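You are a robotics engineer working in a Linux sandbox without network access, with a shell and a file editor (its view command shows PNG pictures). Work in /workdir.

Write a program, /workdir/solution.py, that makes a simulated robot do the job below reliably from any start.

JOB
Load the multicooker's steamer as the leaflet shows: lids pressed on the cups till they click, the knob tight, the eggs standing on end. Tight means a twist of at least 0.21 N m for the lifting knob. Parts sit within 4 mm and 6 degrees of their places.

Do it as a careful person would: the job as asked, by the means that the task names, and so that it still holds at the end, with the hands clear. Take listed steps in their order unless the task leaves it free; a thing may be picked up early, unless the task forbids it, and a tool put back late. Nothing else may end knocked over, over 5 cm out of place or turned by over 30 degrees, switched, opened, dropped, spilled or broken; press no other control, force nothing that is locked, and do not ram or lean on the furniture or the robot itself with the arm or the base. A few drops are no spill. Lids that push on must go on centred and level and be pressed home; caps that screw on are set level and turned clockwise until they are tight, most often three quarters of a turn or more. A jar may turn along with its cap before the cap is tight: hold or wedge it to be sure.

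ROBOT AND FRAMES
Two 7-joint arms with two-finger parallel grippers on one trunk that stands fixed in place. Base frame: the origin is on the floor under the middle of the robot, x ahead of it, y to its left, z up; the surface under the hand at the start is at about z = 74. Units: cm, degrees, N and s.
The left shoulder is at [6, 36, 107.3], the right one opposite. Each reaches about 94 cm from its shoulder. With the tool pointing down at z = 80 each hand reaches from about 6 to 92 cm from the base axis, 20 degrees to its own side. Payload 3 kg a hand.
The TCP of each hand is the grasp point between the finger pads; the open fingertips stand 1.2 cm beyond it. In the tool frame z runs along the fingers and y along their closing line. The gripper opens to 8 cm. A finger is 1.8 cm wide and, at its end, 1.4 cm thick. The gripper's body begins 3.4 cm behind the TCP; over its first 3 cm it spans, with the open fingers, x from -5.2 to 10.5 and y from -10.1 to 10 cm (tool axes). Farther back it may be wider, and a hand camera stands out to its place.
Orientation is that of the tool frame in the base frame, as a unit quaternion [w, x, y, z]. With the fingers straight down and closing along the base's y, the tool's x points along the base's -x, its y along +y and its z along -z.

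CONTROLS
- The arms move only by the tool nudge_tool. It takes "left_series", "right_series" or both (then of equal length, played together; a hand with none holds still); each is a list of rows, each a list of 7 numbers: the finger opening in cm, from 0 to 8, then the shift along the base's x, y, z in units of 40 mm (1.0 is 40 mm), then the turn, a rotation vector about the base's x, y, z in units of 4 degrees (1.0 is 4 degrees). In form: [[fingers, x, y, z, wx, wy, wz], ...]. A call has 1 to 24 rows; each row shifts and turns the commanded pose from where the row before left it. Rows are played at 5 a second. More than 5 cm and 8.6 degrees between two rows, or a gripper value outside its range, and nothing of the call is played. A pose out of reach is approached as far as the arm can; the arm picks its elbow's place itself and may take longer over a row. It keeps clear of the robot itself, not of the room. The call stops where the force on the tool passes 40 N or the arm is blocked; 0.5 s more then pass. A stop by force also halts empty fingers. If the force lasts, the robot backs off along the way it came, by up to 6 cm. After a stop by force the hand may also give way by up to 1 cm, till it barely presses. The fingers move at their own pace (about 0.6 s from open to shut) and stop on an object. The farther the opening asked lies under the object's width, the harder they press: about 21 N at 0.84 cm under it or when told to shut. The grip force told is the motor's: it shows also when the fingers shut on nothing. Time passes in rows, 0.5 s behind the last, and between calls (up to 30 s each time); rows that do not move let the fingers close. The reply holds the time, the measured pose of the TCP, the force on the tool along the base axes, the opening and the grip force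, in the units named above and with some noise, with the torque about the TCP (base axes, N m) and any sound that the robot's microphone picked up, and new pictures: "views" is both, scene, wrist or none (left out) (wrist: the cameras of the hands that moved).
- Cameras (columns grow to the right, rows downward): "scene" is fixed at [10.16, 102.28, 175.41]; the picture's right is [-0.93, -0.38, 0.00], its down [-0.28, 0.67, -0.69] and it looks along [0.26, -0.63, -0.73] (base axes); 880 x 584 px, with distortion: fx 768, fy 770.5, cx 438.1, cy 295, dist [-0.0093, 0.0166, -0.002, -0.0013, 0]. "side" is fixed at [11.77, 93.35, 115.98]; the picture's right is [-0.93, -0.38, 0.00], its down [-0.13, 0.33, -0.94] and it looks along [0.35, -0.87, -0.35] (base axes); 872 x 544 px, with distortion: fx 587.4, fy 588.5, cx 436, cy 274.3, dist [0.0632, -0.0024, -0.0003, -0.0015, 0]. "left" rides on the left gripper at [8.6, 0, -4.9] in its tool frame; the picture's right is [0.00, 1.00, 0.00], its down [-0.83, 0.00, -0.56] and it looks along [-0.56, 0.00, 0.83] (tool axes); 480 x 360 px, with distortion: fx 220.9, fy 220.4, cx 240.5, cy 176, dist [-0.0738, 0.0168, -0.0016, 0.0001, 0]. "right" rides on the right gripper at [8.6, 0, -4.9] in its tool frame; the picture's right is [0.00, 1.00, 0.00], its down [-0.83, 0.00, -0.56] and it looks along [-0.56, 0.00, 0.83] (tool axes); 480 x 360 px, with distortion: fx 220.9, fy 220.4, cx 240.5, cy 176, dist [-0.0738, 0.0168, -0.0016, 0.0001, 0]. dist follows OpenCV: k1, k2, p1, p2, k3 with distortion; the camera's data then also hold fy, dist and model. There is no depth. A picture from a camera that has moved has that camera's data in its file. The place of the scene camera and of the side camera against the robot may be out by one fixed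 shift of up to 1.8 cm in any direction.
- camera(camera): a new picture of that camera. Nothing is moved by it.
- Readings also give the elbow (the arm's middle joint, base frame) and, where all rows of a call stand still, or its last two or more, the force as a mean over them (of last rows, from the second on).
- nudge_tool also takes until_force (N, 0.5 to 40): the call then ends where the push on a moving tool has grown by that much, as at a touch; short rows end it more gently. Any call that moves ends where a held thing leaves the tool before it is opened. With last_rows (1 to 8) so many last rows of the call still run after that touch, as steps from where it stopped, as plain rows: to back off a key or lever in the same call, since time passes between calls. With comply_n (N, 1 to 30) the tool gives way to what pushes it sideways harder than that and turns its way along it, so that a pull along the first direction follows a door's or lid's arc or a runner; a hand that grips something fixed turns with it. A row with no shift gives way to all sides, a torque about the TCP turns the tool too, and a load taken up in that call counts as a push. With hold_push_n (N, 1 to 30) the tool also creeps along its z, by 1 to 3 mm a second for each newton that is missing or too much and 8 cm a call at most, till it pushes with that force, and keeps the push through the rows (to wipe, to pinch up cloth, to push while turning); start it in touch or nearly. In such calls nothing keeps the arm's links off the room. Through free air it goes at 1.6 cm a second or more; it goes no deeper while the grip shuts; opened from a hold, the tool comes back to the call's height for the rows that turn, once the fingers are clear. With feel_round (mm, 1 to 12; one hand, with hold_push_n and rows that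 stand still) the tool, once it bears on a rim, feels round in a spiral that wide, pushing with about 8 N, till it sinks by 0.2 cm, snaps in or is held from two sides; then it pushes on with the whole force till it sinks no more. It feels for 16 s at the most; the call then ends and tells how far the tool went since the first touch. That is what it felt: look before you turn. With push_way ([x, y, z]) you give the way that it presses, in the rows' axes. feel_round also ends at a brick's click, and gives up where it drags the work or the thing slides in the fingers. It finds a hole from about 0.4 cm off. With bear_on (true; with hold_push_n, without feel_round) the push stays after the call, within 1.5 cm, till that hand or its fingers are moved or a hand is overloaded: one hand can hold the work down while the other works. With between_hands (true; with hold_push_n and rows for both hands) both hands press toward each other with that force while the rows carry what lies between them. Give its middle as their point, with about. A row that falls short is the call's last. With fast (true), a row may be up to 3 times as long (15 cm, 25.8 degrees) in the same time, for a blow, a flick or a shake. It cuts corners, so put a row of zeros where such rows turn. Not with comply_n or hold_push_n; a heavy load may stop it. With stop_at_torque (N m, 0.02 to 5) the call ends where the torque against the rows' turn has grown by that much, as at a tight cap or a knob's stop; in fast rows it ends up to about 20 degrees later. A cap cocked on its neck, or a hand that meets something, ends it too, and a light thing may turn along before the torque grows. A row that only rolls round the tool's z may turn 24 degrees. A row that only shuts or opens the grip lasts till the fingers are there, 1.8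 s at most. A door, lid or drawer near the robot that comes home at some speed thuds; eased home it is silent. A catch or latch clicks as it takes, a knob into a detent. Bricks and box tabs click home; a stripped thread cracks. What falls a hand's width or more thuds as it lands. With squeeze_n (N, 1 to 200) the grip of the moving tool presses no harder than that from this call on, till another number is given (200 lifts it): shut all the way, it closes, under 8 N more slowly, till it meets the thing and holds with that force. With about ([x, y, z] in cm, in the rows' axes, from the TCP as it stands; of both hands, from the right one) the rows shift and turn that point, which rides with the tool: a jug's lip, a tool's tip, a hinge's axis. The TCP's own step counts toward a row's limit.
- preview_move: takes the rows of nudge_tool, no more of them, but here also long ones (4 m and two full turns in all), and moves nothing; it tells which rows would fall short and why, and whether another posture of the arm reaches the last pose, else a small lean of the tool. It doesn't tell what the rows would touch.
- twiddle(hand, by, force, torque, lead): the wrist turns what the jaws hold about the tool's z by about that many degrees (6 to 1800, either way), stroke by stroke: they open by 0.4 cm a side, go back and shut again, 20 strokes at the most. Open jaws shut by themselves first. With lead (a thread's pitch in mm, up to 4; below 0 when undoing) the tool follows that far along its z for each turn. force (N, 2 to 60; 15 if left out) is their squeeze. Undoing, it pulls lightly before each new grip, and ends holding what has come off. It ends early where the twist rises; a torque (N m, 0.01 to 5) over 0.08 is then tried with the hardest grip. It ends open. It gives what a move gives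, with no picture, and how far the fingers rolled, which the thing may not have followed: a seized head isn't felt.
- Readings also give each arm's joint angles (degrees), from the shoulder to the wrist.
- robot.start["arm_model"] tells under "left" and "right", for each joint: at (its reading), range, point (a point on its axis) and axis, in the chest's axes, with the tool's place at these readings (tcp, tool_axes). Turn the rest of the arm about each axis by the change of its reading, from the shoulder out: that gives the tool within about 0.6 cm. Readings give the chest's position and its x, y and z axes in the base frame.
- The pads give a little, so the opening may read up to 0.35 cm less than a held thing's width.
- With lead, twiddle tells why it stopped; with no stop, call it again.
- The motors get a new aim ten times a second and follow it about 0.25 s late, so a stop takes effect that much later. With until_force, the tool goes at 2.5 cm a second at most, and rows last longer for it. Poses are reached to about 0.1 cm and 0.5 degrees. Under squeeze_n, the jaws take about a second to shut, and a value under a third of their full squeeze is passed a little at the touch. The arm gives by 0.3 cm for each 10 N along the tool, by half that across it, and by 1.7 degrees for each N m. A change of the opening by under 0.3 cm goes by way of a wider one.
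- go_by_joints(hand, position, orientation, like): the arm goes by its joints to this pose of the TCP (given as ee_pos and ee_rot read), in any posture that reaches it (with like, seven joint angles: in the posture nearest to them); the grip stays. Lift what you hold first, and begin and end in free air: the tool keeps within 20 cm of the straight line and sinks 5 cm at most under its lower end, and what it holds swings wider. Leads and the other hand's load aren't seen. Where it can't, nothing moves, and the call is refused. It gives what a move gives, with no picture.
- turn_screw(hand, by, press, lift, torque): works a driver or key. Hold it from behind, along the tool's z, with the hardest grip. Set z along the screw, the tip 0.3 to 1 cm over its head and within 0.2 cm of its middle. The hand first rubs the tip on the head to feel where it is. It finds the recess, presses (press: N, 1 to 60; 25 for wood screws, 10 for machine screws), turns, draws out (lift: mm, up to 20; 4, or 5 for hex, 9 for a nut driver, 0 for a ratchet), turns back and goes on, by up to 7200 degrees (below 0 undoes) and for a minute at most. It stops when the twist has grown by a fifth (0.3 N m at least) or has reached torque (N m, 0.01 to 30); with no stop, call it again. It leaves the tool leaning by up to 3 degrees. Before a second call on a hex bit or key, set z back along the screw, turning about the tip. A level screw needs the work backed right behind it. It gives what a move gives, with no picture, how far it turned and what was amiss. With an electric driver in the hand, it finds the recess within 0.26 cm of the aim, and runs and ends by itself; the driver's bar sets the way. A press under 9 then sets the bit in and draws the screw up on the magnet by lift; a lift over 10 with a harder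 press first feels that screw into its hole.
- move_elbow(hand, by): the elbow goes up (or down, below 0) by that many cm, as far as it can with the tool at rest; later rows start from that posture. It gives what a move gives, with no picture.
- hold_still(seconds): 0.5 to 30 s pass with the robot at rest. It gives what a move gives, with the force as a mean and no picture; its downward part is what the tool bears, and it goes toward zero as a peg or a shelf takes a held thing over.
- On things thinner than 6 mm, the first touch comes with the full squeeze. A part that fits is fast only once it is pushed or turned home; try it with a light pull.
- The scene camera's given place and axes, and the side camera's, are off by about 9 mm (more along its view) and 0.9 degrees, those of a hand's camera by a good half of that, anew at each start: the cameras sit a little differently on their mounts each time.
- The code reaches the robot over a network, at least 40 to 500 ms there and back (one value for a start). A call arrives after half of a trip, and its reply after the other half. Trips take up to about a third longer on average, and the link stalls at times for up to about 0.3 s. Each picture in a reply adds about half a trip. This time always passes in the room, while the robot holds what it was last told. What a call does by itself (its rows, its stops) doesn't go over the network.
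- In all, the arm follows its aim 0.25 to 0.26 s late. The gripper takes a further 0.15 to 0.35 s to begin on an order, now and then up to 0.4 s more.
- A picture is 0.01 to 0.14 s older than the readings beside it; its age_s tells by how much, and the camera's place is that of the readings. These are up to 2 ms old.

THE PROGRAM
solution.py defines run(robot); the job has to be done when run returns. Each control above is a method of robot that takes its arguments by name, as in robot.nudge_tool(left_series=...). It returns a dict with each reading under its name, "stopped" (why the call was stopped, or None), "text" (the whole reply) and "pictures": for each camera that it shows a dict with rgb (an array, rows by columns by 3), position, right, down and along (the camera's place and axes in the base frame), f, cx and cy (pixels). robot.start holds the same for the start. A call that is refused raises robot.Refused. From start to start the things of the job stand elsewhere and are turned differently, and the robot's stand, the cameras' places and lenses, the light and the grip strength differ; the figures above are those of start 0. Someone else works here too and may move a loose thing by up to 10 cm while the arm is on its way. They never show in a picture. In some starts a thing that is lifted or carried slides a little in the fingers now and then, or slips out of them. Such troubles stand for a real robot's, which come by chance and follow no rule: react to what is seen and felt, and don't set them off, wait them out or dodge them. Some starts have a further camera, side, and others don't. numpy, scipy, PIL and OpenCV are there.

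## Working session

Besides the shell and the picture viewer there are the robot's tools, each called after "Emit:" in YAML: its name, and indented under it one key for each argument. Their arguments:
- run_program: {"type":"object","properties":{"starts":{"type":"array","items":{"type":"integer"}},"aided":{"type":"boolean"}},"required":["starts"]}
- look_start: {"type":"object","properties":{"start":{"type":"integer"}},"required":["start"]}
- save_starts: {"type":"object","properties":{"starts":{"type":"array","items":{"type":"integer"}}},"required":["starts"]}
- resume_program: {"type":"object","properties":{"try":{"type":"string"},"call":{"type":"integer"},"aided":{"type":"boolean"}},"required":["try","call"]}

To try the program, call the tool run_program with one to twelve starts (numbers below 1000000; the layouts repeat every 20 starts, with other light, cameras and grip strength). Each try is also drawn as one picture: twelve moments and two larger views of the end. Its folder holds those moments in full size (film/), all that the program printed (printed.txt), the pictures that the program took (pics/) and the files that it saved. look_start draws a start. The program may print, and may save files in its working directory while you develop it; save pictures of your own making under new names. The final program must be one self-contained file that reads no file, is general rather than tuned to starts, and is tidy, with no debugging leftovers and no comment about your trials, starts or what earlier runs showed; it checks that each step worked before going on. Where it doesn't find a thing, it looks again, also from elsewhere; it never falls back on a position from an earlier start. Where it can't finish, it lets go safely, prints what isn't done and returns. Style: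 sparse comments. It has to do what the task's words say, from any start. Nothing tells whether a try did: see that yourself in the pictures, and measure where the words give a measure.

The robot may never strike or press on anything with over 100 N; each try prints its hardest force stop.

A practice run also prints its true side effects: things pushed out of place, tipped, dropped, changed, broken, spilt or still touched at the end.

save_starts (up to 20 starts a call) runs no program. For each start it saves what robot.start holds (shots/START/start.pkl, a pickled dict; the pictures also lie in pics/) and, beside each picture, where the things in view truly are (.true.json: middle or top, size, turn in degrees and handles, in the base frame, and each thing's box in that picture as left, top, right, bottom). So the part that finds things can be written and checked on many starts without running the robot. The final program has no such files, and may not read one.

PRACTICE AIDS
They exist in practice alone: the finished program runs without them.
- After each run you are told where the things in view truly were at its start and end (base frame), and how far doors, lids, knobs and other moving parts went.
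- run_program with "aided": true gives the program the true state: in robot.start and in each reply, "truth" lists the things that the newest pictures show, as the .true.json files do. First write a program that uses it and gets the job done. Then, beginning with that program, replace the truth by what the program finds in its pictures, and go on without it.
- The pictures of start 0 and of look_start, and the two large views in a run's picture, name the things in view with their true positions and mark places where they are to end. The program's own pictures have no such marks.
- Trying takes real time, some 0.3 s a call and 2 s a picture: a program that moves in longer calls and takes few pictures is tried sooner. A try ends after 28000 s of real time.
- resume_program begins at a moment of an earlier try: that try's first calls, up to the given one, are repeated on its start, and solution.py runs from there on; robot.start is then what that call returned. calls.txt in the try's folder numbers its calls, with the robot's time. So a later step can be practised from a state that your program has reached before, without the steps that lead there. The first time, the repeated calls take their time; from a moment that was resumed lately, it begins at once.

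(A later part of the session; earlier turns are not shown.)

```bash
cd /workdir && ls && cat build.sh && cat src/a_head.py && cat src/b_vision.py
```

```text
__pycache__
build.sh
data
dev
final.py
pics
runs
shots
solution.py
src
start0
summ.py
view
#!/bin/sh
cd /workdir
cat src/[a-d]_*.py > final.py
if [ "$1" = final ]; then cp final.py solution.py; else cat final.py dev/logger.py dev/trace.py > solution.py; fi
python3 -m py_compile solution.py && wc -l final.py
"""Loads the two-tier steamer: cups, lids, sleeve, rack, knob, eggs. Lengths in cm, angles in degrees."""
from collections import namedtuple
from functools import cached_property

import cv2
import numpy as np
from scipy import ndimage
from scipy.optimize import least_squares
from scipy.spatial.transform import Rotation

UP = np.array([0., 0., 1.])


def unit(v):
    return v / (np.linalg.norm(v, axis=-1, keepdims=True) + 1e-12)


def norm(v):
    return float(np.linalg.norm(v))


def wrap(angle, period=360):
    return (angle + period / 2) % period - period / 2


def bearing(v):
    return float(np.degrees(np.arctan2(v[1], v[0])))


def polar(radius, angle, z=0.):
    a = np.radians(angle)
    return np.stack(np.broadcast_arrays(radius * np.cos(a), radius * np.sin(a), z), -1)


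def turn(vector):
    return Rotation.from_rotvec(np.radians(vector)).as_matrix()


def turn_of(R):
    return np.degrees(Rotation.from_matrix(R).as_rotvec())


def spin(yaw):
    return turn(UP * yaw)


def tool(yaw, pitch=0.):
    """Fingers down; a positive pitch points them back under the camera."""
    return spin(yaw) @ turn([0, pitch, 0]) @ np.diag([-1., 1., -1.])


def yaw_of(R):
    return bearing(R[:, 1]) - 90


# ---------------------------------------------------------------- the parts

SEATS = polar(5.6, 45 + 90 * np.arange(4), .4)
DOTS = (SEATS[:, None] + np.vstack([[0, 0, 0], polar(1.4, 45 * np.arange(8))])).reshape(-1, 3)
HOLES = polar(6.2, 60 * np.arange(6))
EGG_RADII, EGG_MIDDLE = np.array([2.2, 2.2, 2.85]), np.array([0, 0, 2.85])
SYMMETRY = {'base': 90, 'rack': 60}

# Stacked cylinders (radius, from, to), measured from the foot.
SOLIDS = {
    'base': [(9.2, 0, 1.6), (.65, 1.6, 10.2), (.25, 10.2, 11.4)],
    'cup': [(2.65, 0, 4.2)],
    'lid': [(2.33, 0, .5), (2.75, .5, .8), (.8, .8, 2.3)],
    'sleeve': [(1.25, 0, 6.8)],
    'rack': [(9., 0, .4), (1.4, .4, 2.)],
    'knob': [(.87, 0, 2.8), (1.55, 2.8, 4.1), (1.3, 4.1, 4.4)],
    'egg': [(1.2, 0, 5.7), (1.65, .45, 5.25), (2., .95, 4.75), (2.2, 1.65, 4.05)],
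}
# Circular edges (x, y, z, radius, face); face is 1 on a top, -1 on a bottom, 0 on a wall.
RINGS = {
    'base': [(0, 0, 1.6, 9.2, 1)] + [(x, y, 1.6, 2.75, 1) for x, y, _ in SEATS],
    'cup': [(0, 0, 4.2, 2.65, 1), (0, 0, 4.2, 2.33, 1), (0, 0, 3.48, 2.65, 0), (0, 0, .29, 2.58, -1)],
    'lid': [(0, 0, .62, 2.74, 1), (0, 0, 2.25, .76, 1)],
    'sleeve': [(0, 0, 6.8, 1.25, 1), (0, 0, 6.8, .85, 1), (0, 0, 0, 1.25, -1)],
    'rack': [(0, 0, .4, 9., 1), (0, 0, 2., 1.42, 1)] + [(x, y, .4, 1.78, 1) for x, y, _ in HOLES],
    'knob': [(0, 0, 4.4, 1.3, 1), (0, 0, 2.85, 1.56, -1), (0, 0, 1.15, .78, 0), (0, 0, 0, .87, -1)],
}
SIDES = {
    'base': [(.65, 1.6, 10.2)],
    'cup': [(2.62, .5, 4.2)],
    'lid': [(.82, .9, 2.2)],
    'sleeve': [(1.25, 0, 6.8)],
    'rack': [],
    'knob': [(.8, 1.1, 2.3), (1.55, 2.85, 4.1)],
}
# Redness and blueness against the table's, and their spread.
TINTS = {
    'base': (-.2, .23, .12), 'rack': (-.2, .22, .12), 'knob': (-.2, .22, .12), 'sleeve': (-.2, .22, .12),
    'cup': (.1, -.34, .13), 'lid': (-1.1, .18, .35), 'egg': (.12, -.17, .08),
    'tray': (-.35, .34, .08), 'leaflet': (-.19, .18, .1),
}
# Where that colour shows: a circle's radius and height.
SWATCHES = {'base': (8.8, 1.6), 'rack': (3.2, .4), 'cup': (.8, 3.7), 'lid': (1.9, .8), 'sleeve': (.5, 3.4),
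            'knob': (.7, 3.4), 'egg': (1., 2.85)}


class Thing:
    def __init__(self, kind, p, R=np.eye(3), load=()):
        self.kind, self.p, self.R, self.load = kind, np.array(p, float), R, list(load)
        self.score = 0.

    def world(self, local):
        return self.p + np.asarray(local, float) @ self.R.T

    def local(self, points):
        return (points - self.p) @ self.R

    def carrying(self, other):
        """Takes a thing from this one's frame to the robot's."""
        return Thing(other.kind, self.world(other.p), self.R @ other.R)

    def relative(self, other):
        return Thing(other.kind, self.local(other.p), self.R.T @ other.R)

    def parts(self):
        return [Thing(self.kind, self.p, self.R)] + [self.carrying(thing) for thing in self.load]

    @property
    def height(self):
        return max(top for _, _, top in SOLIDS[self.kind])

    @property
    def radius(self):
        return max(r for r, _, _ in SOLIDS[self.kind])

    @property
    def middle(self):
        return self.world(UP * self.height / 2)

    @property
    def tilt(self):
        return float(np.degrees(np.arccos(np.clip(self.R[2, 2], -1, 1))))

    def moved(self, shift, rotation=(0, 0, 0)):
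        Q = turn(rotation)
        return Thing(self.kind, self.middle + shift + Q @ (self.p - self.middle), Q @ self.R, self.load)

    def swatch(self):
        radius, z = SWATCHES[self.kind]
        return self.world(polar(radius, np.arange(0, 360, 45), z))

    def own_edges(self, eye, spacing):
        e = self.local(eye)
        if self.kind == 'egg':
            e = (e - EGG_MIDDLE) / EGG_RADII
            a = unit(np.cross(e, [.31, .95, .03]))
            b = unit(np.cross(e, a))
            c = polar(1, np.linspace(0, 360, int(15 / spacing), endpoint=False))
            P = e / (e @ e) + np.sqrt(max(1 - 1 / (e @ e), 0)) * (c[:, :1] * a + c[:, 1:2] * b)
            T = c[:, :1] * b - c[:, 1:2] * a
            return self.world(P * EGG_RADII + EGG_MIDDLE), unit(T * EGG_RADII) @ self.R.T
        P, T = [], []
        for x, y, z, r, face in RINGS[self.kind]:
            out = polar(1, np.linspace(0, 360, max(6, int(6.3 * r / spacing)), endpoint=False))
            out = out[(out @ (e - [x, y, z]) > r) | (face * (e[2] - z) > 0)]
            P.append(out * r + [x, y, z])
            T.append(np.cross(UP, out))
        for r, low, high in SIDES[self.kind]:
            if norm(e[:2]) > 1.5 * r:
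                z = np.arange(low + spacing / 2, high, spacing)
                for sign in (-1, 1):
                    P.append(polar(r, bearing(e) + sign * np.degrees(np.arccos(r / norm(e[:2]))), z))
                    T.append(np.tile(UP, (len(z), 1)))
        return self.world(np.vstack(P)), np.vstack(T) @ self.R.T

    def outline(self, eye, spacing, others=()):
        """Points and tangents of the edges in sight from eye."""
        parts, found = self.parts(), []
        for part in parts:
            P, T = part.own_edges(eye, spacing)
            seen = np.ones(len(P), bool) if part.kind == 'egg' else ~part.hides(P, eye, -.15)
            for other in parts + list(others):
                if other is not part:
                    seen &= ~other.hides(P, eye, -.02)
            found.append((P[seen], T[seen]))
        return tuple(np.vstack(a) for a in zip(*found))

    def hides(self, points, eye, margin):
        a = self.local(points)
        d = self.local(eye) - a
        dd, ad = (d[:, :2] ** 2).sum(1) + 1e-9, (a[:, :2] * d[:, :2]).sum(1)
        hidden = np.zeros(len(a), bool)
        for r, low, high in SOLIDS[self.kind]:
            root = np.sqrt(np.maximum(ad ** 2 - dd * ((a[:, :2] ** 2).sum(1) - (r + margin) ** 2), 0))
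            slab = (np.array([[low - margin], [high + margin]]) - a[:, 2]) / (d[:, 2] + 1e-9)
            enter = np.maximum(np.maximum((-ad - root) / dd, slab.min(0)), 0)
            hidden |= np.minimum(np.minimum((-ad + root) / dd, slab.max(0)), 1) > enter + 1e-6
        return hidden

    def columns(self):
        """Upright cylinders (x, y, radius, top) that cover the thing."""
        lean, found = np.sin(np.radians(self.tilt)), []
        for r, low, high in SOLIDS[self.kind]:
            for z in np.linspace(high, low, 1 + int(2 * (high - low) * lean)):
                x, y, level = self.world(UP * z)
                found.append((x, y, max(r, .7), level + r * lean))
        return np.array(found)

    def skin(self):
        return self.world(np.vstack([polar(r, np.linspace(0, 360, 8 + int(5 * r)), z)
                                     for r, low, high in SOLIDS[self.kind] for z in (low, high)]))


# ---------------------------------------------------------------- seeing

CAMERA_AT = np.array([8.6, 0, -4.86])
CAMERA_AXES = Rotation.from_matrix([[0, -.8263, -.5632], [1, 0, 0], [0, -.5632, .8263]]).as_matrix()


def grid(xs, ys, zs):
    return np.stack(np.meshgrid(xs, ys, zs, indexing='ij'), -1).reshape(-1, 3).astype(float)


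def sample(image, uv):
    flat = np.ascontiguousarray(uv, np.float32).reshape(len(uv), -1, 2)
    return cv2.remap(image, flat, None, cv2.INTER_LINEAR).reshape(uv.shape[:-1] + image.shape[2:])


class View:
    """A wrist picture. mount: the camera's shift and turn on its holder; wood: the table's colour in it."""

    def __init__(self, reply, side, mount, wood):
        picture = reply['pictures'][side]
        self.reply, self.side, self.wood, self.likenesses = reply, side, wood, {}
        self.focal = np.float32([picture['f'], picture.get('fy', picture['f'])])
        self.centre = np.float32([picture['cx'], picture['cy']])
        self.dist = [float(k) for k in picture.get('dist', np.zeros(5))]
        axes = Rotation.from_matrix(np.array([picture[k] for k in ('right', 'down', 'along')]).T).as_matrix()
        self.tool = Thing('tool', reply[side + '_ee_pos'], axes @ CAMERA_AXES.T)
        self.eye, self.R = self.tool.world(CAMERA_AT) + axes @ mount[:3], axes @ turn(mount[3:])

    def project(self, points):
        q = (points - self.eye.astype(points.dtype)) @ self.R.astype(points.dtype)
        depth = np.maximum(q[..., 2], .4 * np.hypot(q[..., 0], q[..., 1]) + .01)
        x, y = q[..., 0] / depth, q[..., 1] / depth
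        k1, k2, p1, p2, k3 = self.dist
        rr = x * x + y * y
        gain = 1 + rr * (k1 + rr * (k2 + rr * k3)) + 2 * (p1 * y + p2 * x)
        return np.stack([x * gain + p2 * rr, y * gain + p1 * rr], -1) * self.focal + self.centre

    def pixel(self, point):
        return norm(point - self.eye) / float(self.focal[0])

    @cached_property
    def rgb(self):
        return self.reply['pictures'][self.side]['rgb'].astype(np.float32)

    @cached_property
    def clear(self):
        """1 where neither the border nor a finger is in the way."""
        mask = np.zeros(self.rgb.shape[:2], np.float32)
        mask[3:-8, 3:-3] = 1
        half = self.reply[self.side + '_finger_gap'] / 2
        for sign in (-1, 1):
            cuts = [grid((-x, x), (sign * (half + inner), sign * (half + outer)), [z]) for x, inner, outer, z in
                    ((1, -.1, 1.5, 1.25), (1.1, -.1, 1.7, -.7), (1.2, .6, 2.8, -2.4), (1.3, .2, 2.9, -3.6))]
            for a, b in zip(cuts, cuts[1:]):
                uv = self.project(self.tool.world(np.vstack([a, b])))
                cv2.fillConvexPoly(mask, cv2.convexHull(uv.round().astype(np.int32)), 0)
        return mask

    @cached_property
    def colour(self):
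        """Log brightness, redness and blueness."""
        r, g, b = np.log(cv2.GaussianBlur(self.rgb, (0, 0), .7) + 6).transpose(2, 0, 1)
        return np.dstack([(r + g + b) / 3, cv2.GaussianBlur(r - g, (0, 0), .7), cv2.GaussianBlur(b - g, (0, 0), .7)])

    @cached_property
    def edges(self):
        """Edge direction as a doubled angle, scaled by how distinct the edge is, and the clear mask."""
        image = self.colour * np.float32([1, 1.5, 1.5])
        gx, gy = (cv2.Sobel(image, -1, a, 1 - a, scale=1 / 8) for a in (1, 0))
        power = (gx * gx + gy * gy).sum(2) + .05 ** 2
        field = np.dstack([(gx * gx - gy * gy).sum(2) / power, 2 * (gx * gy).sum(2) / power, np.ones_like(power)])
        return field * self.clear[..., None]

    def likeness(self, kind):
        """How much each pixel has the kind's colour, and the clear mask."""
        if kind not in self.likenesses:
            light, red, blue = (self.colour - self.wood).transpose(2, 0, 1)
            u, v, spread = TINTS[kind]
            like = np.exp(-.5 * ((red - u) ** 2 + (blue - v) ** 2) / spread ** 2)
            if kind in ('sleeve', 'knob'):
                like = np.maximum(like * np.clip(1.5 - 3 * light, 0, 1), np.clip(-1 - 2 * light, 0, 1))
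            self.likenesses[kind] = np.dstack([like * self.clear, self.clear]).astype(np.float32)
        return self.likenesses[kind]

    def contour(self, thing, others=(), spacing=None):
        """The thing's edge points in sight, with their pixels and the edge normals there."""
        P, T = thing.outline(self.eye, spacing or max(2.5 * self.pixel(thing.middle), thing.radius / 25), others)
        uv = self.project(P)
        return P, uv, unit(self.project(P + .01 * T) - uv)[:, ::-1] * [1, -1]


def doubled(n):
    return np.stack([n[:, 0] ** 2 - n[:, 1] ** 2, 2 * n[:, 0] * n[:, 1]], -1)


def tint(kind, views, points):
    """How much the points of each row have the kind's colour."""
    total = sum(sample(view.likeness(kind), view.project(points)).mean(1) for view in views)
    return total[:, 0] / np.maximum(total[:, 1], .3)


def agreement(thing, views, others=()):
    """How well the pictures show the thing's edges: near 0 for nothing, near 1 for all."""
    total = count = whole = 0
    for view in views:
        P, uv, n = view.contour(thing, others)
        if len(P):
            e = sample(view.edges, uv)
            total, count, whole = total + (e[:, :2] * doubled(n)).sum(), count + e[:, 2].sum(), max(whole, len(P))
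    return float(total / max(count + .1 * whole, .5 * whole, 1))


def scan(template, views, centre, span, count):
    """The best places for a thing of this height and attitude within span of centre."""
    low, high, side, z = centre[:2] - span, centre[:2] + span, 24, template.middle[2]
    step = 1.8 * min(view.pixel(np.r_[centre[:2], z]) for view in views)
    step = min(step, .32)
    xs, ys = (a + step * np.arange(side * int((b - a) / step / side + 1)) for a, b in zip(low, high))
    score = np.zeros((len(xs), len(ys)))
    offsets = grid(*[(np.arange(side) - (side - 1) / 2) * step] * 2, [0]).astype(np.float32)
    fields = [cv2.GaussianBlur(view.edges, (0, 0), .8) for view in views]
    for i in range(0, len(xs), side):
        for j in range(0, len(ys), side):
            here = template.moved(np.array([xs[i:i + side].mean(), ys[j:j + side].mean(), z]) - template.middle)
            colour = tint(here.kind, views, offsets[:, None] + here.swatch().astype(np.float32))
            likely = np.nonzero(colour > .25)[0]
            if not len(likely):
                continue
            total, seen = np.zeros((2, side * side))
            for view, field in zip(views, fields):
                if sample(view.clear, view.project(here.middle + offsets[::25])).any() or here.radius > 5:
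                    P, _, n = view.contour(here, spacing=.2 + here.radius / 7)
                    e = sample(field, view.project(offsets[likely, None] + P.astype(np.float32)))
                    total[likely] += (e[..., :2] * doubled(n)).sum(2).mean(1)
                    seen[likely] += e[..., 2].mean(1)
            block = total / np.maximum(seen + .3, 1) * np.minimum(2 * colour, 1)
            score[i:i + side, j:j + side] = block.reshape(side, side)
    i, j = np.nonzero((score == ndimage.maximum_filter(score, int(2.5 / step) | 1)) & (score > .08))
    best = np.argsort(-score[i, j])[:count]
    return [template.moved(np.array([xs[i[k]], ys[j[k]], z]) - template.middle) for k in best]


def edge_offsets(view, uv, n, reach):
    """For each pixel the distance along n to the most likely edge, and a weight."""
    t = np.arange(-reach - 2, reach + 2.01, .25)
    path = uv[:, None] + t[None, :, None] * n[:, None]
    along = n[:, None, ::-1] * [1, -1]
    profile = sum(sample(view.rgb, path + k * along) for k in (-1, 0, 1)) / 3
    slope = np.linalg.norm(ndimage.gaussian_filter1d(profile, 2.4, axis=1, order=1), axis=2) * 4
    contrast = slope / (ndimage.gaussian_filter1d(profile.mean(2), 4, axis=1) + 10)
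    peak = np.zeros(slope.shape, bool)
    peak[:, 1:-1] = (slope[:, 1:-1] > slope[:, :-2]) & (slope[:, 1:-1] >= slope[:, 2:])
    strength = contrast ** 2 / (contrast ** 2 + .12 ** 2)
    merit = peak * (np.abs(t) <= reach) * strength * np.exp(-.5 * (t / reach) ** 2)
    rows, k = np.arange(len(uv)), merit.argmax(1).clip(1, len(t) - 2)
    a, b, c = (slope[rows, k + d] for d in (-1, 0, 1))
    offset = t[k] + .125 * np.clip((c - a) / np.maximum(2 * b - a - c, 1e-6), -1, 1)
    return offset, (merit[rows, k] > 0) * strength[rows, k] * (sample(view.clear, path[:, 8:-8:4]).min(1) > .99)


def fit(thing, views, slack, others=(), frame=np.eye(3), reaches=(3, 2, 1.5, 1.5)):
    """Lays the thing's edges on the pictures'. slack: how far it may be off, along and about frame's axes."""
    slack, x, now = np.array(slack, float), np.zeros(6), thing
    for reach in reaches:
        rows, misses, weights = [np.zeros((0, 6))], [[]], [[]]
        for view in views:
            P, uv, n = view.contour(now, others)
            if len(P):
                offset, weight = edge_offsets(view, uv, n, reach)
                pull = np.stack([((view.project(P + .01 * axis) - uv) * n).sum(1) / .01 for axis in frame.T], 1)
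                rows.append(np.c_[pull, np.radians(np.cross((P - now.middle) @ frame, pull))] * slack)
                misses.append(offset)
                weights.append(weight / 4)
        J, miss, weight = np.vstack(rows), np.concatenate(misses), np.concatenate(weights)
        step = np.zeros(6)
        for width in np.geomspace(reach, .6, 6):
            w = weight / (1 + ((miss - J @ step) / width) ** 2)
            step = np.linalg.solve(J.T @ (J * w[:, None]) + np.eye(6), J.T @ (miss * w) - x)
        x += step
        now = thing.moved(frame @ (x * slack)[:3], frame @ (x * slack)[3:])
    now.score = agreement(now, views, others)
    return now


def best_of(things, views, others=()):
    return max(things, key=lambda thing: agreement(thing, views, others))


def flat_map(kind, views, z):
    """The kind's colour on a level plane, one cell a centimetre from x = 10, y = -80."""
    points = grid(np.arange(10, 121), np.arange(-80, 81), [z])
    return tint(kind, views, points[:, None]).reshape(111, 161).astype(np.float32)


def find_patch(image, yaws, inside, outside):
    """Place and yaw at which a flat map is high on the points inside and low on those outside."""
    best = (.15, None, None)
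    for yaw in yaws:
        kernel = np.zeros((61, 61), np.float32)
        for points, sign in ((inside, 1), (outside, -1)):
            i, j, _ = ((points @ spin(yaw).T).round().astype(int) + 30).T
            np.add.at(kernel, (i, j), sign / len(points))
        score = cv2.filter2D(image, -1, kernel, borderType=cv2.BORDER_CONSTANT)
        i, j = np.unravel_index(score.argmax(), score.shape)
        if score[i, j] > best[0]:
            best = (score[i, j], np.array([i + 10., j - 80., 0]), yaw)
    return best[1:]


def find_tray(views, table):
    area = grid(np.arange(-12.25, 12.3, .5), np.arange(-8.75, 8.8, .5), [0])
    within = (np.abs(area[:, :2]) < [10.3, 6.9]).all(1)
    p, yaw = find_patch(flat_map('tray', views, table + 2), range(0, 180, 3), area[within], area[~within])
    return None if p is None else Thing('tray', p + UP * table, spin(yaw))


def find_leaflet(views, table):
    area = grid(np.arange(-2.75, 3, .5), np.arange(-23.75, 24, .5), [0])
    within = (area[:, 0] >= 0) & (np.abs(area[:, 1]) < 21)
    p, yaw = find_patch(flat_map('leaflet', views, table + .7), range(-60, 61, 2), area[within], area[~within])
    return None if p is None else Thing('leaflet', p + UP * table, spin(yaw))


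def dark_dots(view, size):
    light = view.colour[..., 0]
    blob = cv2.GaussianBlur(light, (0, 0), 1.2 * size) - cv2.GaussianBlur(light, (0, 0), .55 * size)
    y, x = np.nonzero((blob == ndimage.maximum_filter(blob, 5)) & (blob > .07) & (view.clear > 0))

    def top(a, b, c):
        return (c - a) / (2 * np.maximum(2 * b - a - c, 1e-6))
    return np.c_[x + top(blob[y, x - 1], blob[y, x], blob[y, x + 1]),
                 y + top(blob[y - 1, x], blob[y, x], blob[y + 1, x])]


def pair_dots(expected, seen, search, tolerance):
    offsets = seen[None] - expected[:, None]
    shifts = np.vstack([[0, 0], offsets[np.linalg.norm(offsets, axis=2) < search]])
    apart = max((np.linalg.norm(offsets - shift, axis=2) for shift in shifts),
                key=lambda d: np.clip(1 - (d.min(1) / tolerance) ** 2, 0, 1).sum())
    near = apart.min(1) < tolerance
    return near, seen[apart.argmin(1)[near]]


def calibrate(views, base, base_slack):
    """The camera's mounting error and the base's pose, from the drain holes. Also tells whether they fit."""
    def unpack(x):
        return [View(v.reply, v.side, x[:6], v.wood) for v in views], base.moved(x[6:9], UP * x[9])

    def misses(x):
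        cameras, at = unpack(x)
        return np.concatenate([(camera.project(at.world(DOTS[near])) - seen).ravel()
                               for camera, (near, seen) in zip(cameras, pairs)] + [.2 * x / slack])

    slack, x = np.r_[[.5] * 3, [.6] * 3, np.array([1, 1, 1, 3]) * base_slack], np.zeros(10)
    dots = [np.vstack([[-99, -99], dark_dots(view, .28 / view.pixel(base.p))]) for view in views]
    for search, tolerance in ((28, 3.5), (12, 2.5), (0, 1.5), (0, 1)):
        cameras, at = unpack(x)
        pairs = [pair_dots(c.project(at.world(DOTS)), d, search, tolerance) for c, d in zip(cameras, dots)]
        x = least_squares(misses, x, loss='cauchy', f_scale=tolerance / 3).x
    good = np.median([near.sum() for near, _ in pairs]) >= 16 and np.median(np.abs(misses(x))) < .25
    return x[:6], unpack(x)[1], good


def hexagon_agreement(base, views):
    """How well the post shows a hexagon with a corner on the base's x axis."""
    corners = polar(.69, 60 * np.arange(7), 10.1)
    along = np.repeat(np.diff(corners, axis=0), 5, 0)
    P = base.world(np.repeat(corners[:6], 5, 0) + along * np.tile(np.linspace(.15, .85, 5), 6)[:, None])
    total = 0
    for view in views:
        uv = view.project(P)
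        n = unit(view.project(P + .01 * along @ base.R.T) - uv)[:, ::-1] * [1, -1]
        total += (sample(view.edges, uv)[:, :2] * doubled(n)).sum(1).mean()
    return total
```

```bash
cd /workdir && cat src/c_motion.py && cat dev/logger.py dev/trace.py
```

```text
# ---------------------------------------------------------------- moving

class Mishap(Exception):
    """A step went wrong and may be tried again."""


def pose(p, R):
    return Thing('tool', p, R)


def raised(at, height):
    return Thing(at.kind, at.p + UP * height, at.R, at.load)


def block(xs, ys, behind):
    points = grid(*[np.linspace(a, b, 2 + int(b - a)) for a, b in (xs, ys, behind)])
    shell = ((points == points.min(0)) | (points == points.max(0)))[:, :2].any(1) | (points[:, 2] == behind[0])
    return points[shell] * [1, 1, -1]


HOUSING = np.vstack([block((-2.9, 2.9), (-10.1, 10.1), (3.4, 3.4)), block((-2.9, 2.9), (-10.1, 10.1), (7, 7))[::3],
                     block((-5.3, -2.7), (-1.6, 1.6), (4.5, 7)), block((7.3, 10.7), (-1.7, 1.7), (4.9, 7.5)),
                     *[polar(5.5, np.arange(0, 360, 20), -behind) for behind in (11, 16, 22)]])


def gripper(opening):
    """Points on the hand's surface, in the tool frame."""
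    fingers = [grid(np.array([-1, 0, 1]) * np.interp(h, [.5, 2.3], [.9, 1.1]),
                    np.outer([-1, 1], opening / 2 + np.array([0, .5, 1]) * np.interp(h, [.5, 2.3], [1.4, 2.6])), [-h])
               for h in np.linspace(-1.25, 3, 8)]
    return np.vstack(fingers + [HOUSING])


def offsets_to(points, columns):
    """Each point's distance from each column's wall, and its height over the column's top."""
    low, high = points[:, :2].min(0) - 3, points[:, :2].max(0) + 3
    near = (np.abs(columns[:, :2] - np.clip(columns[:, :2], low, high)).max(1) < columns[:, 2])
    near = columns[near & (columns[:, 3] > points[:, 2].min() - 30)]
    aside = np.hypot(points[:, :1] - near[:, 0], points[:, 1:2] - near[:, 1]) - near[:, 2]
    return aside, points[:, 2:] - near[:, 3]


def clearance(points, columns):
    points = points[points[:, 2] < columns[:, 3].max() + 3]
    if not len(points):
        return 3.
    aside, above = offsets_to(points, columns)
    return float(np.hypot(np.maximum(aside, 0), np.maximum(above, 0)).min(initial=3.))


class Hand:
    def __init__(self, robot, side):
        self.robot, self.side, self.sign = robot, side, 1 if side == 'left' else -1
        self.shoulder = np.array([6., 36. * self.sign, 107.3])
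        self.opening, self.held, self.sounds = 8., None, ''
        self.mount, self.wood = np.zeros(6), np.zeros(3, np.float32)
        self.read(robot.start)

    def read(self, reply):
        w, x, y, z = reply[self.side + '_ee_rot']
        self.at = pose(reply[self.side + '_ee_pos'], Rotation.from_quat([x, y, z, w]).as_matrix())
        self.gap, self.reply = reply[self.side + '_finger_gap'], reply
        self.sounds += str(reply.get('heard') or '')

    def call(self, control, **arguments):
        reply = getattr(self.robot, control)(**arguments)
        self.read(reply)
        if self.held and ('left the tool' in (reply['stopped'] or '') or self.gap < GRIPS[self.held.kind].width * .6):
            raise Mishap('the %s slipped out of the fingers' % self.held.kind)
        return reply

    def load(self):
        return self.at.carrying(self.held)

    def heading(self, at):
        """The tool's yaw, counted so that the wrist's stop is never crossed."""
        middle = bearing(at.p - self.shoulder) - 45 * self.sign
        return middle + wrap(yaw_of(at.R) - middle)

    def strain(self, at):
        """How awkward a pose is for the arm; infinite out of reach."""
        wrist = at.local(self.shoulder) + [0, 0, 20.7]
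        span = np.hypot(wrist[2], norm(wrist[:2]) - 8.8)
        twist = (self.heading(at) - bearing(at.p - self.shoulder)) * self.sign
        if not (19.5 < span < 71 and -140 < twist < 100):
            return np.inf
        return (max(span - 66, 0) / 3) ** 2 + (max(27 - span, 0) / 3) ** 2 + ((twist + 10) / 90) ** 2

    def between(self, a, b, fractions):
        """Poses on the way from a to b; the way bends round the shoulder."""
        first, last = self.heading(a), self.heading(b)
        lean = spin(-first) @ a.R
        change = turn_of(spin(-last) @ b.R @ lean.T)
        nearest = min(norm((a.p - self.shoulder)[:2]), norm((b.p - self.shoulder)[:2]), 34)
        poses = []
        for t in fractions:
            p = a.p + t * (b.p - a.p)
            out = (p - self.shoulder) * [1, 1, 0]
            poses.append(pose(p + unit(out) * max(nearest - norm(out), 0),
                              spin(first + t * (last - first)) @ turn(t * change) @ lean))
        return poses

    def eased(self, a, b):
        t = np.linspace(0, 1, 21)
        rows = np.array(self.rows(self.between(a, b, t), a))
        time = np.cumsum(np.maximum(np.linalg.norm(rows[:, 1:4], axis=1), np.linalg.norm(rows[:, 4:], axis=1) / 1.85))
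        s = np.linspace(0, 1, 3 + int(1.5 * time[-1]))[1:]
        return self.between(a, b, np.interp(s * s * (3 - 2 * s) * time[-1], time, t)) if time[-1] > .005 else []

    def rows(self, poses, start=None):
        return [[float(x) for x in (self.opening, *(b.p - a.p) / 4, *turn_of(b.R @ a.R.T) / 4)]
                for a, b in zip([start or self.at] + poses, poses)]

    def follow(self, poses, **options):
        """Plays the poses, one a row; tells whether it got through without a stop."""
        rows = self.rows(poses)
        for k in range(0, len(rows), 24):
            if self.call('nudge_tool', **{self.side + '_series': rows[k:k + 24]}, **options)['stopped']:
                return False
        return True

    def rest(self, rows=2, **options):
        self.follow([self.at] * rows, **options)

    def look(self):
        self.rest(1, views='wrist')
        return View(self.reply, self.side, self.mount, self.wood)

    def move(self, *stops):
        poses = [p for a, b in zip((self.at,) + stops, stops) for p in self.eased(a, b)]
        if not self.follow(poses + [stops[-1]]):
            raise Mishap('the %s arm was stopped on its way' % self.side)

    def settle(self, target, within=.05):
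        for _ in range(5):
            if norm(target.p - self.at.p) < within and norm(turn_of(target.R @ self.at.R.T)) < 8 * within:
                break
            self.move(target)

    def reaches(self, *stops):
        count = 24 // len(stops)
        poses = [p for a, b in zip((self.at,) + stops, stops) for p in self.between(a, b, np.arange(1, count + 1) / count)]
        try:
            return 'fall short' not in self.robot.preview_move(**{self.side + '_series': self.rows(poses)})['text']
        except self.robot.Refused:
            return True

    def creep(self, target, force, step):
        """Goes straight to target until the push grows by force; tells whether it got there."""
        count = 1 + int(norm(target.p - self.at.p) / step + norm(turn_of(target.R @ self.at.R.T)) / 4)
        return self.follow(self.between(self.at, target, np.arange(1, count + 1) / count), until_force=force)

    def lower(self, target, force, step, enough=.15):
        """Creeps down to target, past mere grazes; tells how far over it the tool ends."""
        for attempt in range(5):
            before = self.at.p[2]
            arrived = self.creep(target, force, step)
            if arrived or self.at.p[2] - target.p[2] < enough or (attempt and before - self.at.p[2] < .15):
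                break
            step = min(step, .15)
        return self.at.p[2] - target.p[2]

    def set_fingers(self, opening, squeeze=200):
        self.opening = opening
        self.rest(3, squeeze_n=squeeze)



import pickle as _pickle, traceback as _tb
class _Log:
    Refused = None
    def __init__(s, robot):
        s._r = robot; s.log = []; s.start = robot.start; s.Refused = robot.Refused
        s._keep('start', {}, robot.start)
    def _keep(s, name, kw, o):
        o = dict(o); o.pop('arm_model', None)
        o['pictures'] = {k: dict(v, rgb=None, png=cv2.imencode('.png', np.ascontiguousarray(v['rgb']))[1].tobytes()) for k, v in (o.get('pictures') or {}).items()}
        s.log.append((name, kw, o, globals().get('_TAG', [''])[0]))
    def __getattr__(s, name):
        f = getattr(s._r, name)
        def g(**kw):
            o = f(**kw); s._keep(name, kw, o); return o
        return g
_TAG = ['']
_run = run
def run(robot):
    r = _Log(robot)
    try:
        _run(r)
    except Exception:
        print(_tb.format_exc())
    finally:
        _pickle.dump(r.log, open('log.pkl', 'wb'))


import time as _time
np.set_printoptions(precision=2, suppress=True, linewidth=170)
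_out = open('trace.txt', 'w')
def _say(*a):
    print(*a, file=_out, flush=True)
def _s(x):
    if isinstance(x, Plan): return 'Plan(%.1f %s %s grasp %s goal %s)' % (x.cost, x.hand.side, _s(x.thing), _s(x.grasp), _s(x.goal))
    if isinstance(x, Thing):
        if x.kind == 'tool': return '<%s y%.0f p%.0f>' % (x.p, wrap(yaw_of(x.R)), np.degrees(np.arcsin(np.clip(x.R[2, 0], -1, 1))))
        return '%s%s%s%s s%.2f' % (x.kind, x.p, ' t%.1f' % x.tilt if x.tilt > .05 else '', ' y%.1f' % wrap(yaw_of(x.R)) if x.kind in SYMMETRY else '', x.score)
    if isinstance(x, Hand): return x.side
    if isinstance(x, View): return 'v'
    if isinstance(x, (list, tuple)): return '[' + ', '.join(_s(a) for a in x) + ']'
    if isinstance(x, float): return '%.2f' % x
    return str(x) if not callable(x) else 'f'
_depth = [0]
_R = [None]
def _wrap(cls, name, post=None, pre=False):
    f = getattr(cls, name)
    def g(self, *a, **k):
        t0 = _time.time(); _TAG[0] = name; d = _depth[0]
        n = lambda: len(_R[0].log) - 1
        if pre: _say(' ' * d + '%d %s(%s)' % (n(), name, _s(a)[1:-1]))
        _depth[0] += 1
        try:
            r = f(self, *a, **k)
        except Exception as e:
            _say(' ' * d + '%d %s RAISED %r' % (n(), name, e)); raise
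        finally:
            _depth[0] = d
        if not pre or r is not None or post:
            _say(' ' * d + '%d %s(%s) -> %s %s %s' % (n(), name, '' if pre else _s(a)[1:-1], _s(r), post(self, a, r) if post else '', '%.0fs' % (_time.time() - t0) if _time.time() - t0 > 3 else ''))
        return r
    setattr(cls, name, g)
def _truth(thing):
    N = {'base': 'steamer base', 'cup': 'pudding cup', 'sleeve': 'spacer sleeve', 'rack': 'egg rack', 'egg': 'brown egg', 'lid': 'cup lid', 'knob': 'lifting knob'}
    for n, kw, o, tag in _R[0].log[::-1][:6]:
        T = [t for t in o.get('truth') or [] if t['name'] == N[thing.kind] and norm(thing.middle - t['centre']) < 2.5]
        if T:
            t = min(T, key=lambda t: norm(thing.middle - t['centre']))
            return 'ERR%s t%s%s' % (thing.middle - t['centre'], t['tilt'], ' y%.1f' % wrap(yaw_of(thing.R) - t['yaw'], 60) if thing.kind in SYMMETRY else '')
    return ''
for _n in ('install', 'search', 'find_base', 'set_down', 'explore', 'recover', 'finish', 'inspect'):
    if hasattr(Job, _n) and _n != 'recover': _wrap(Job, _n, pre=True)
_wrap(Job, 'calibrate', lambda s, a, r: '%s %s %s %s' % (_s(s.base), _truth(s.base), s.hands[0].mount, s.hands[1].mount), pre=True)
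_wrap(Job, 'locate'); _wrap(Job, 'route')
_wrap(Job, 'spot', lambda s, a, r: _truth(r))
_wrap(Job, 'pick', lambda s, a, r: a[0].hand.held and '%s gap %.2f' % (_s(a[0].hand.held), a[0].hand.gap), pre=True)
_wrap(Job, 'check_grip', lambda s, a, r: '%s %s' % (_s(a[0].held), _truth(a[0].load())))
_wrap(Job, 'follow_base', lambda s, a, r: '%s %s' % (_s(s.base), _truth(s.base)))
_wrap(Job, 'insert', lambda s, a, r: 'off %s %r' % (a[0].at.p - a[1].p, a[0].sounds))
_wrap(Job, 'tighten', lambda s, a, r: '%s %s' % (a[0].reply['stopped'], a[0].reply[a[0].side + '_moment']))
_wrap(Job, 'deliver', lambda s, a, r: _truth(s.base.parts()[-1]), pre=True)
_wrap(Hand, 'reaches', None) if 0 else None
_oldinit = Job.__init__
def _init(self, robot):
    _R[0] = robot; _oldinit(self, robot)
Job.__init__ = _init
```

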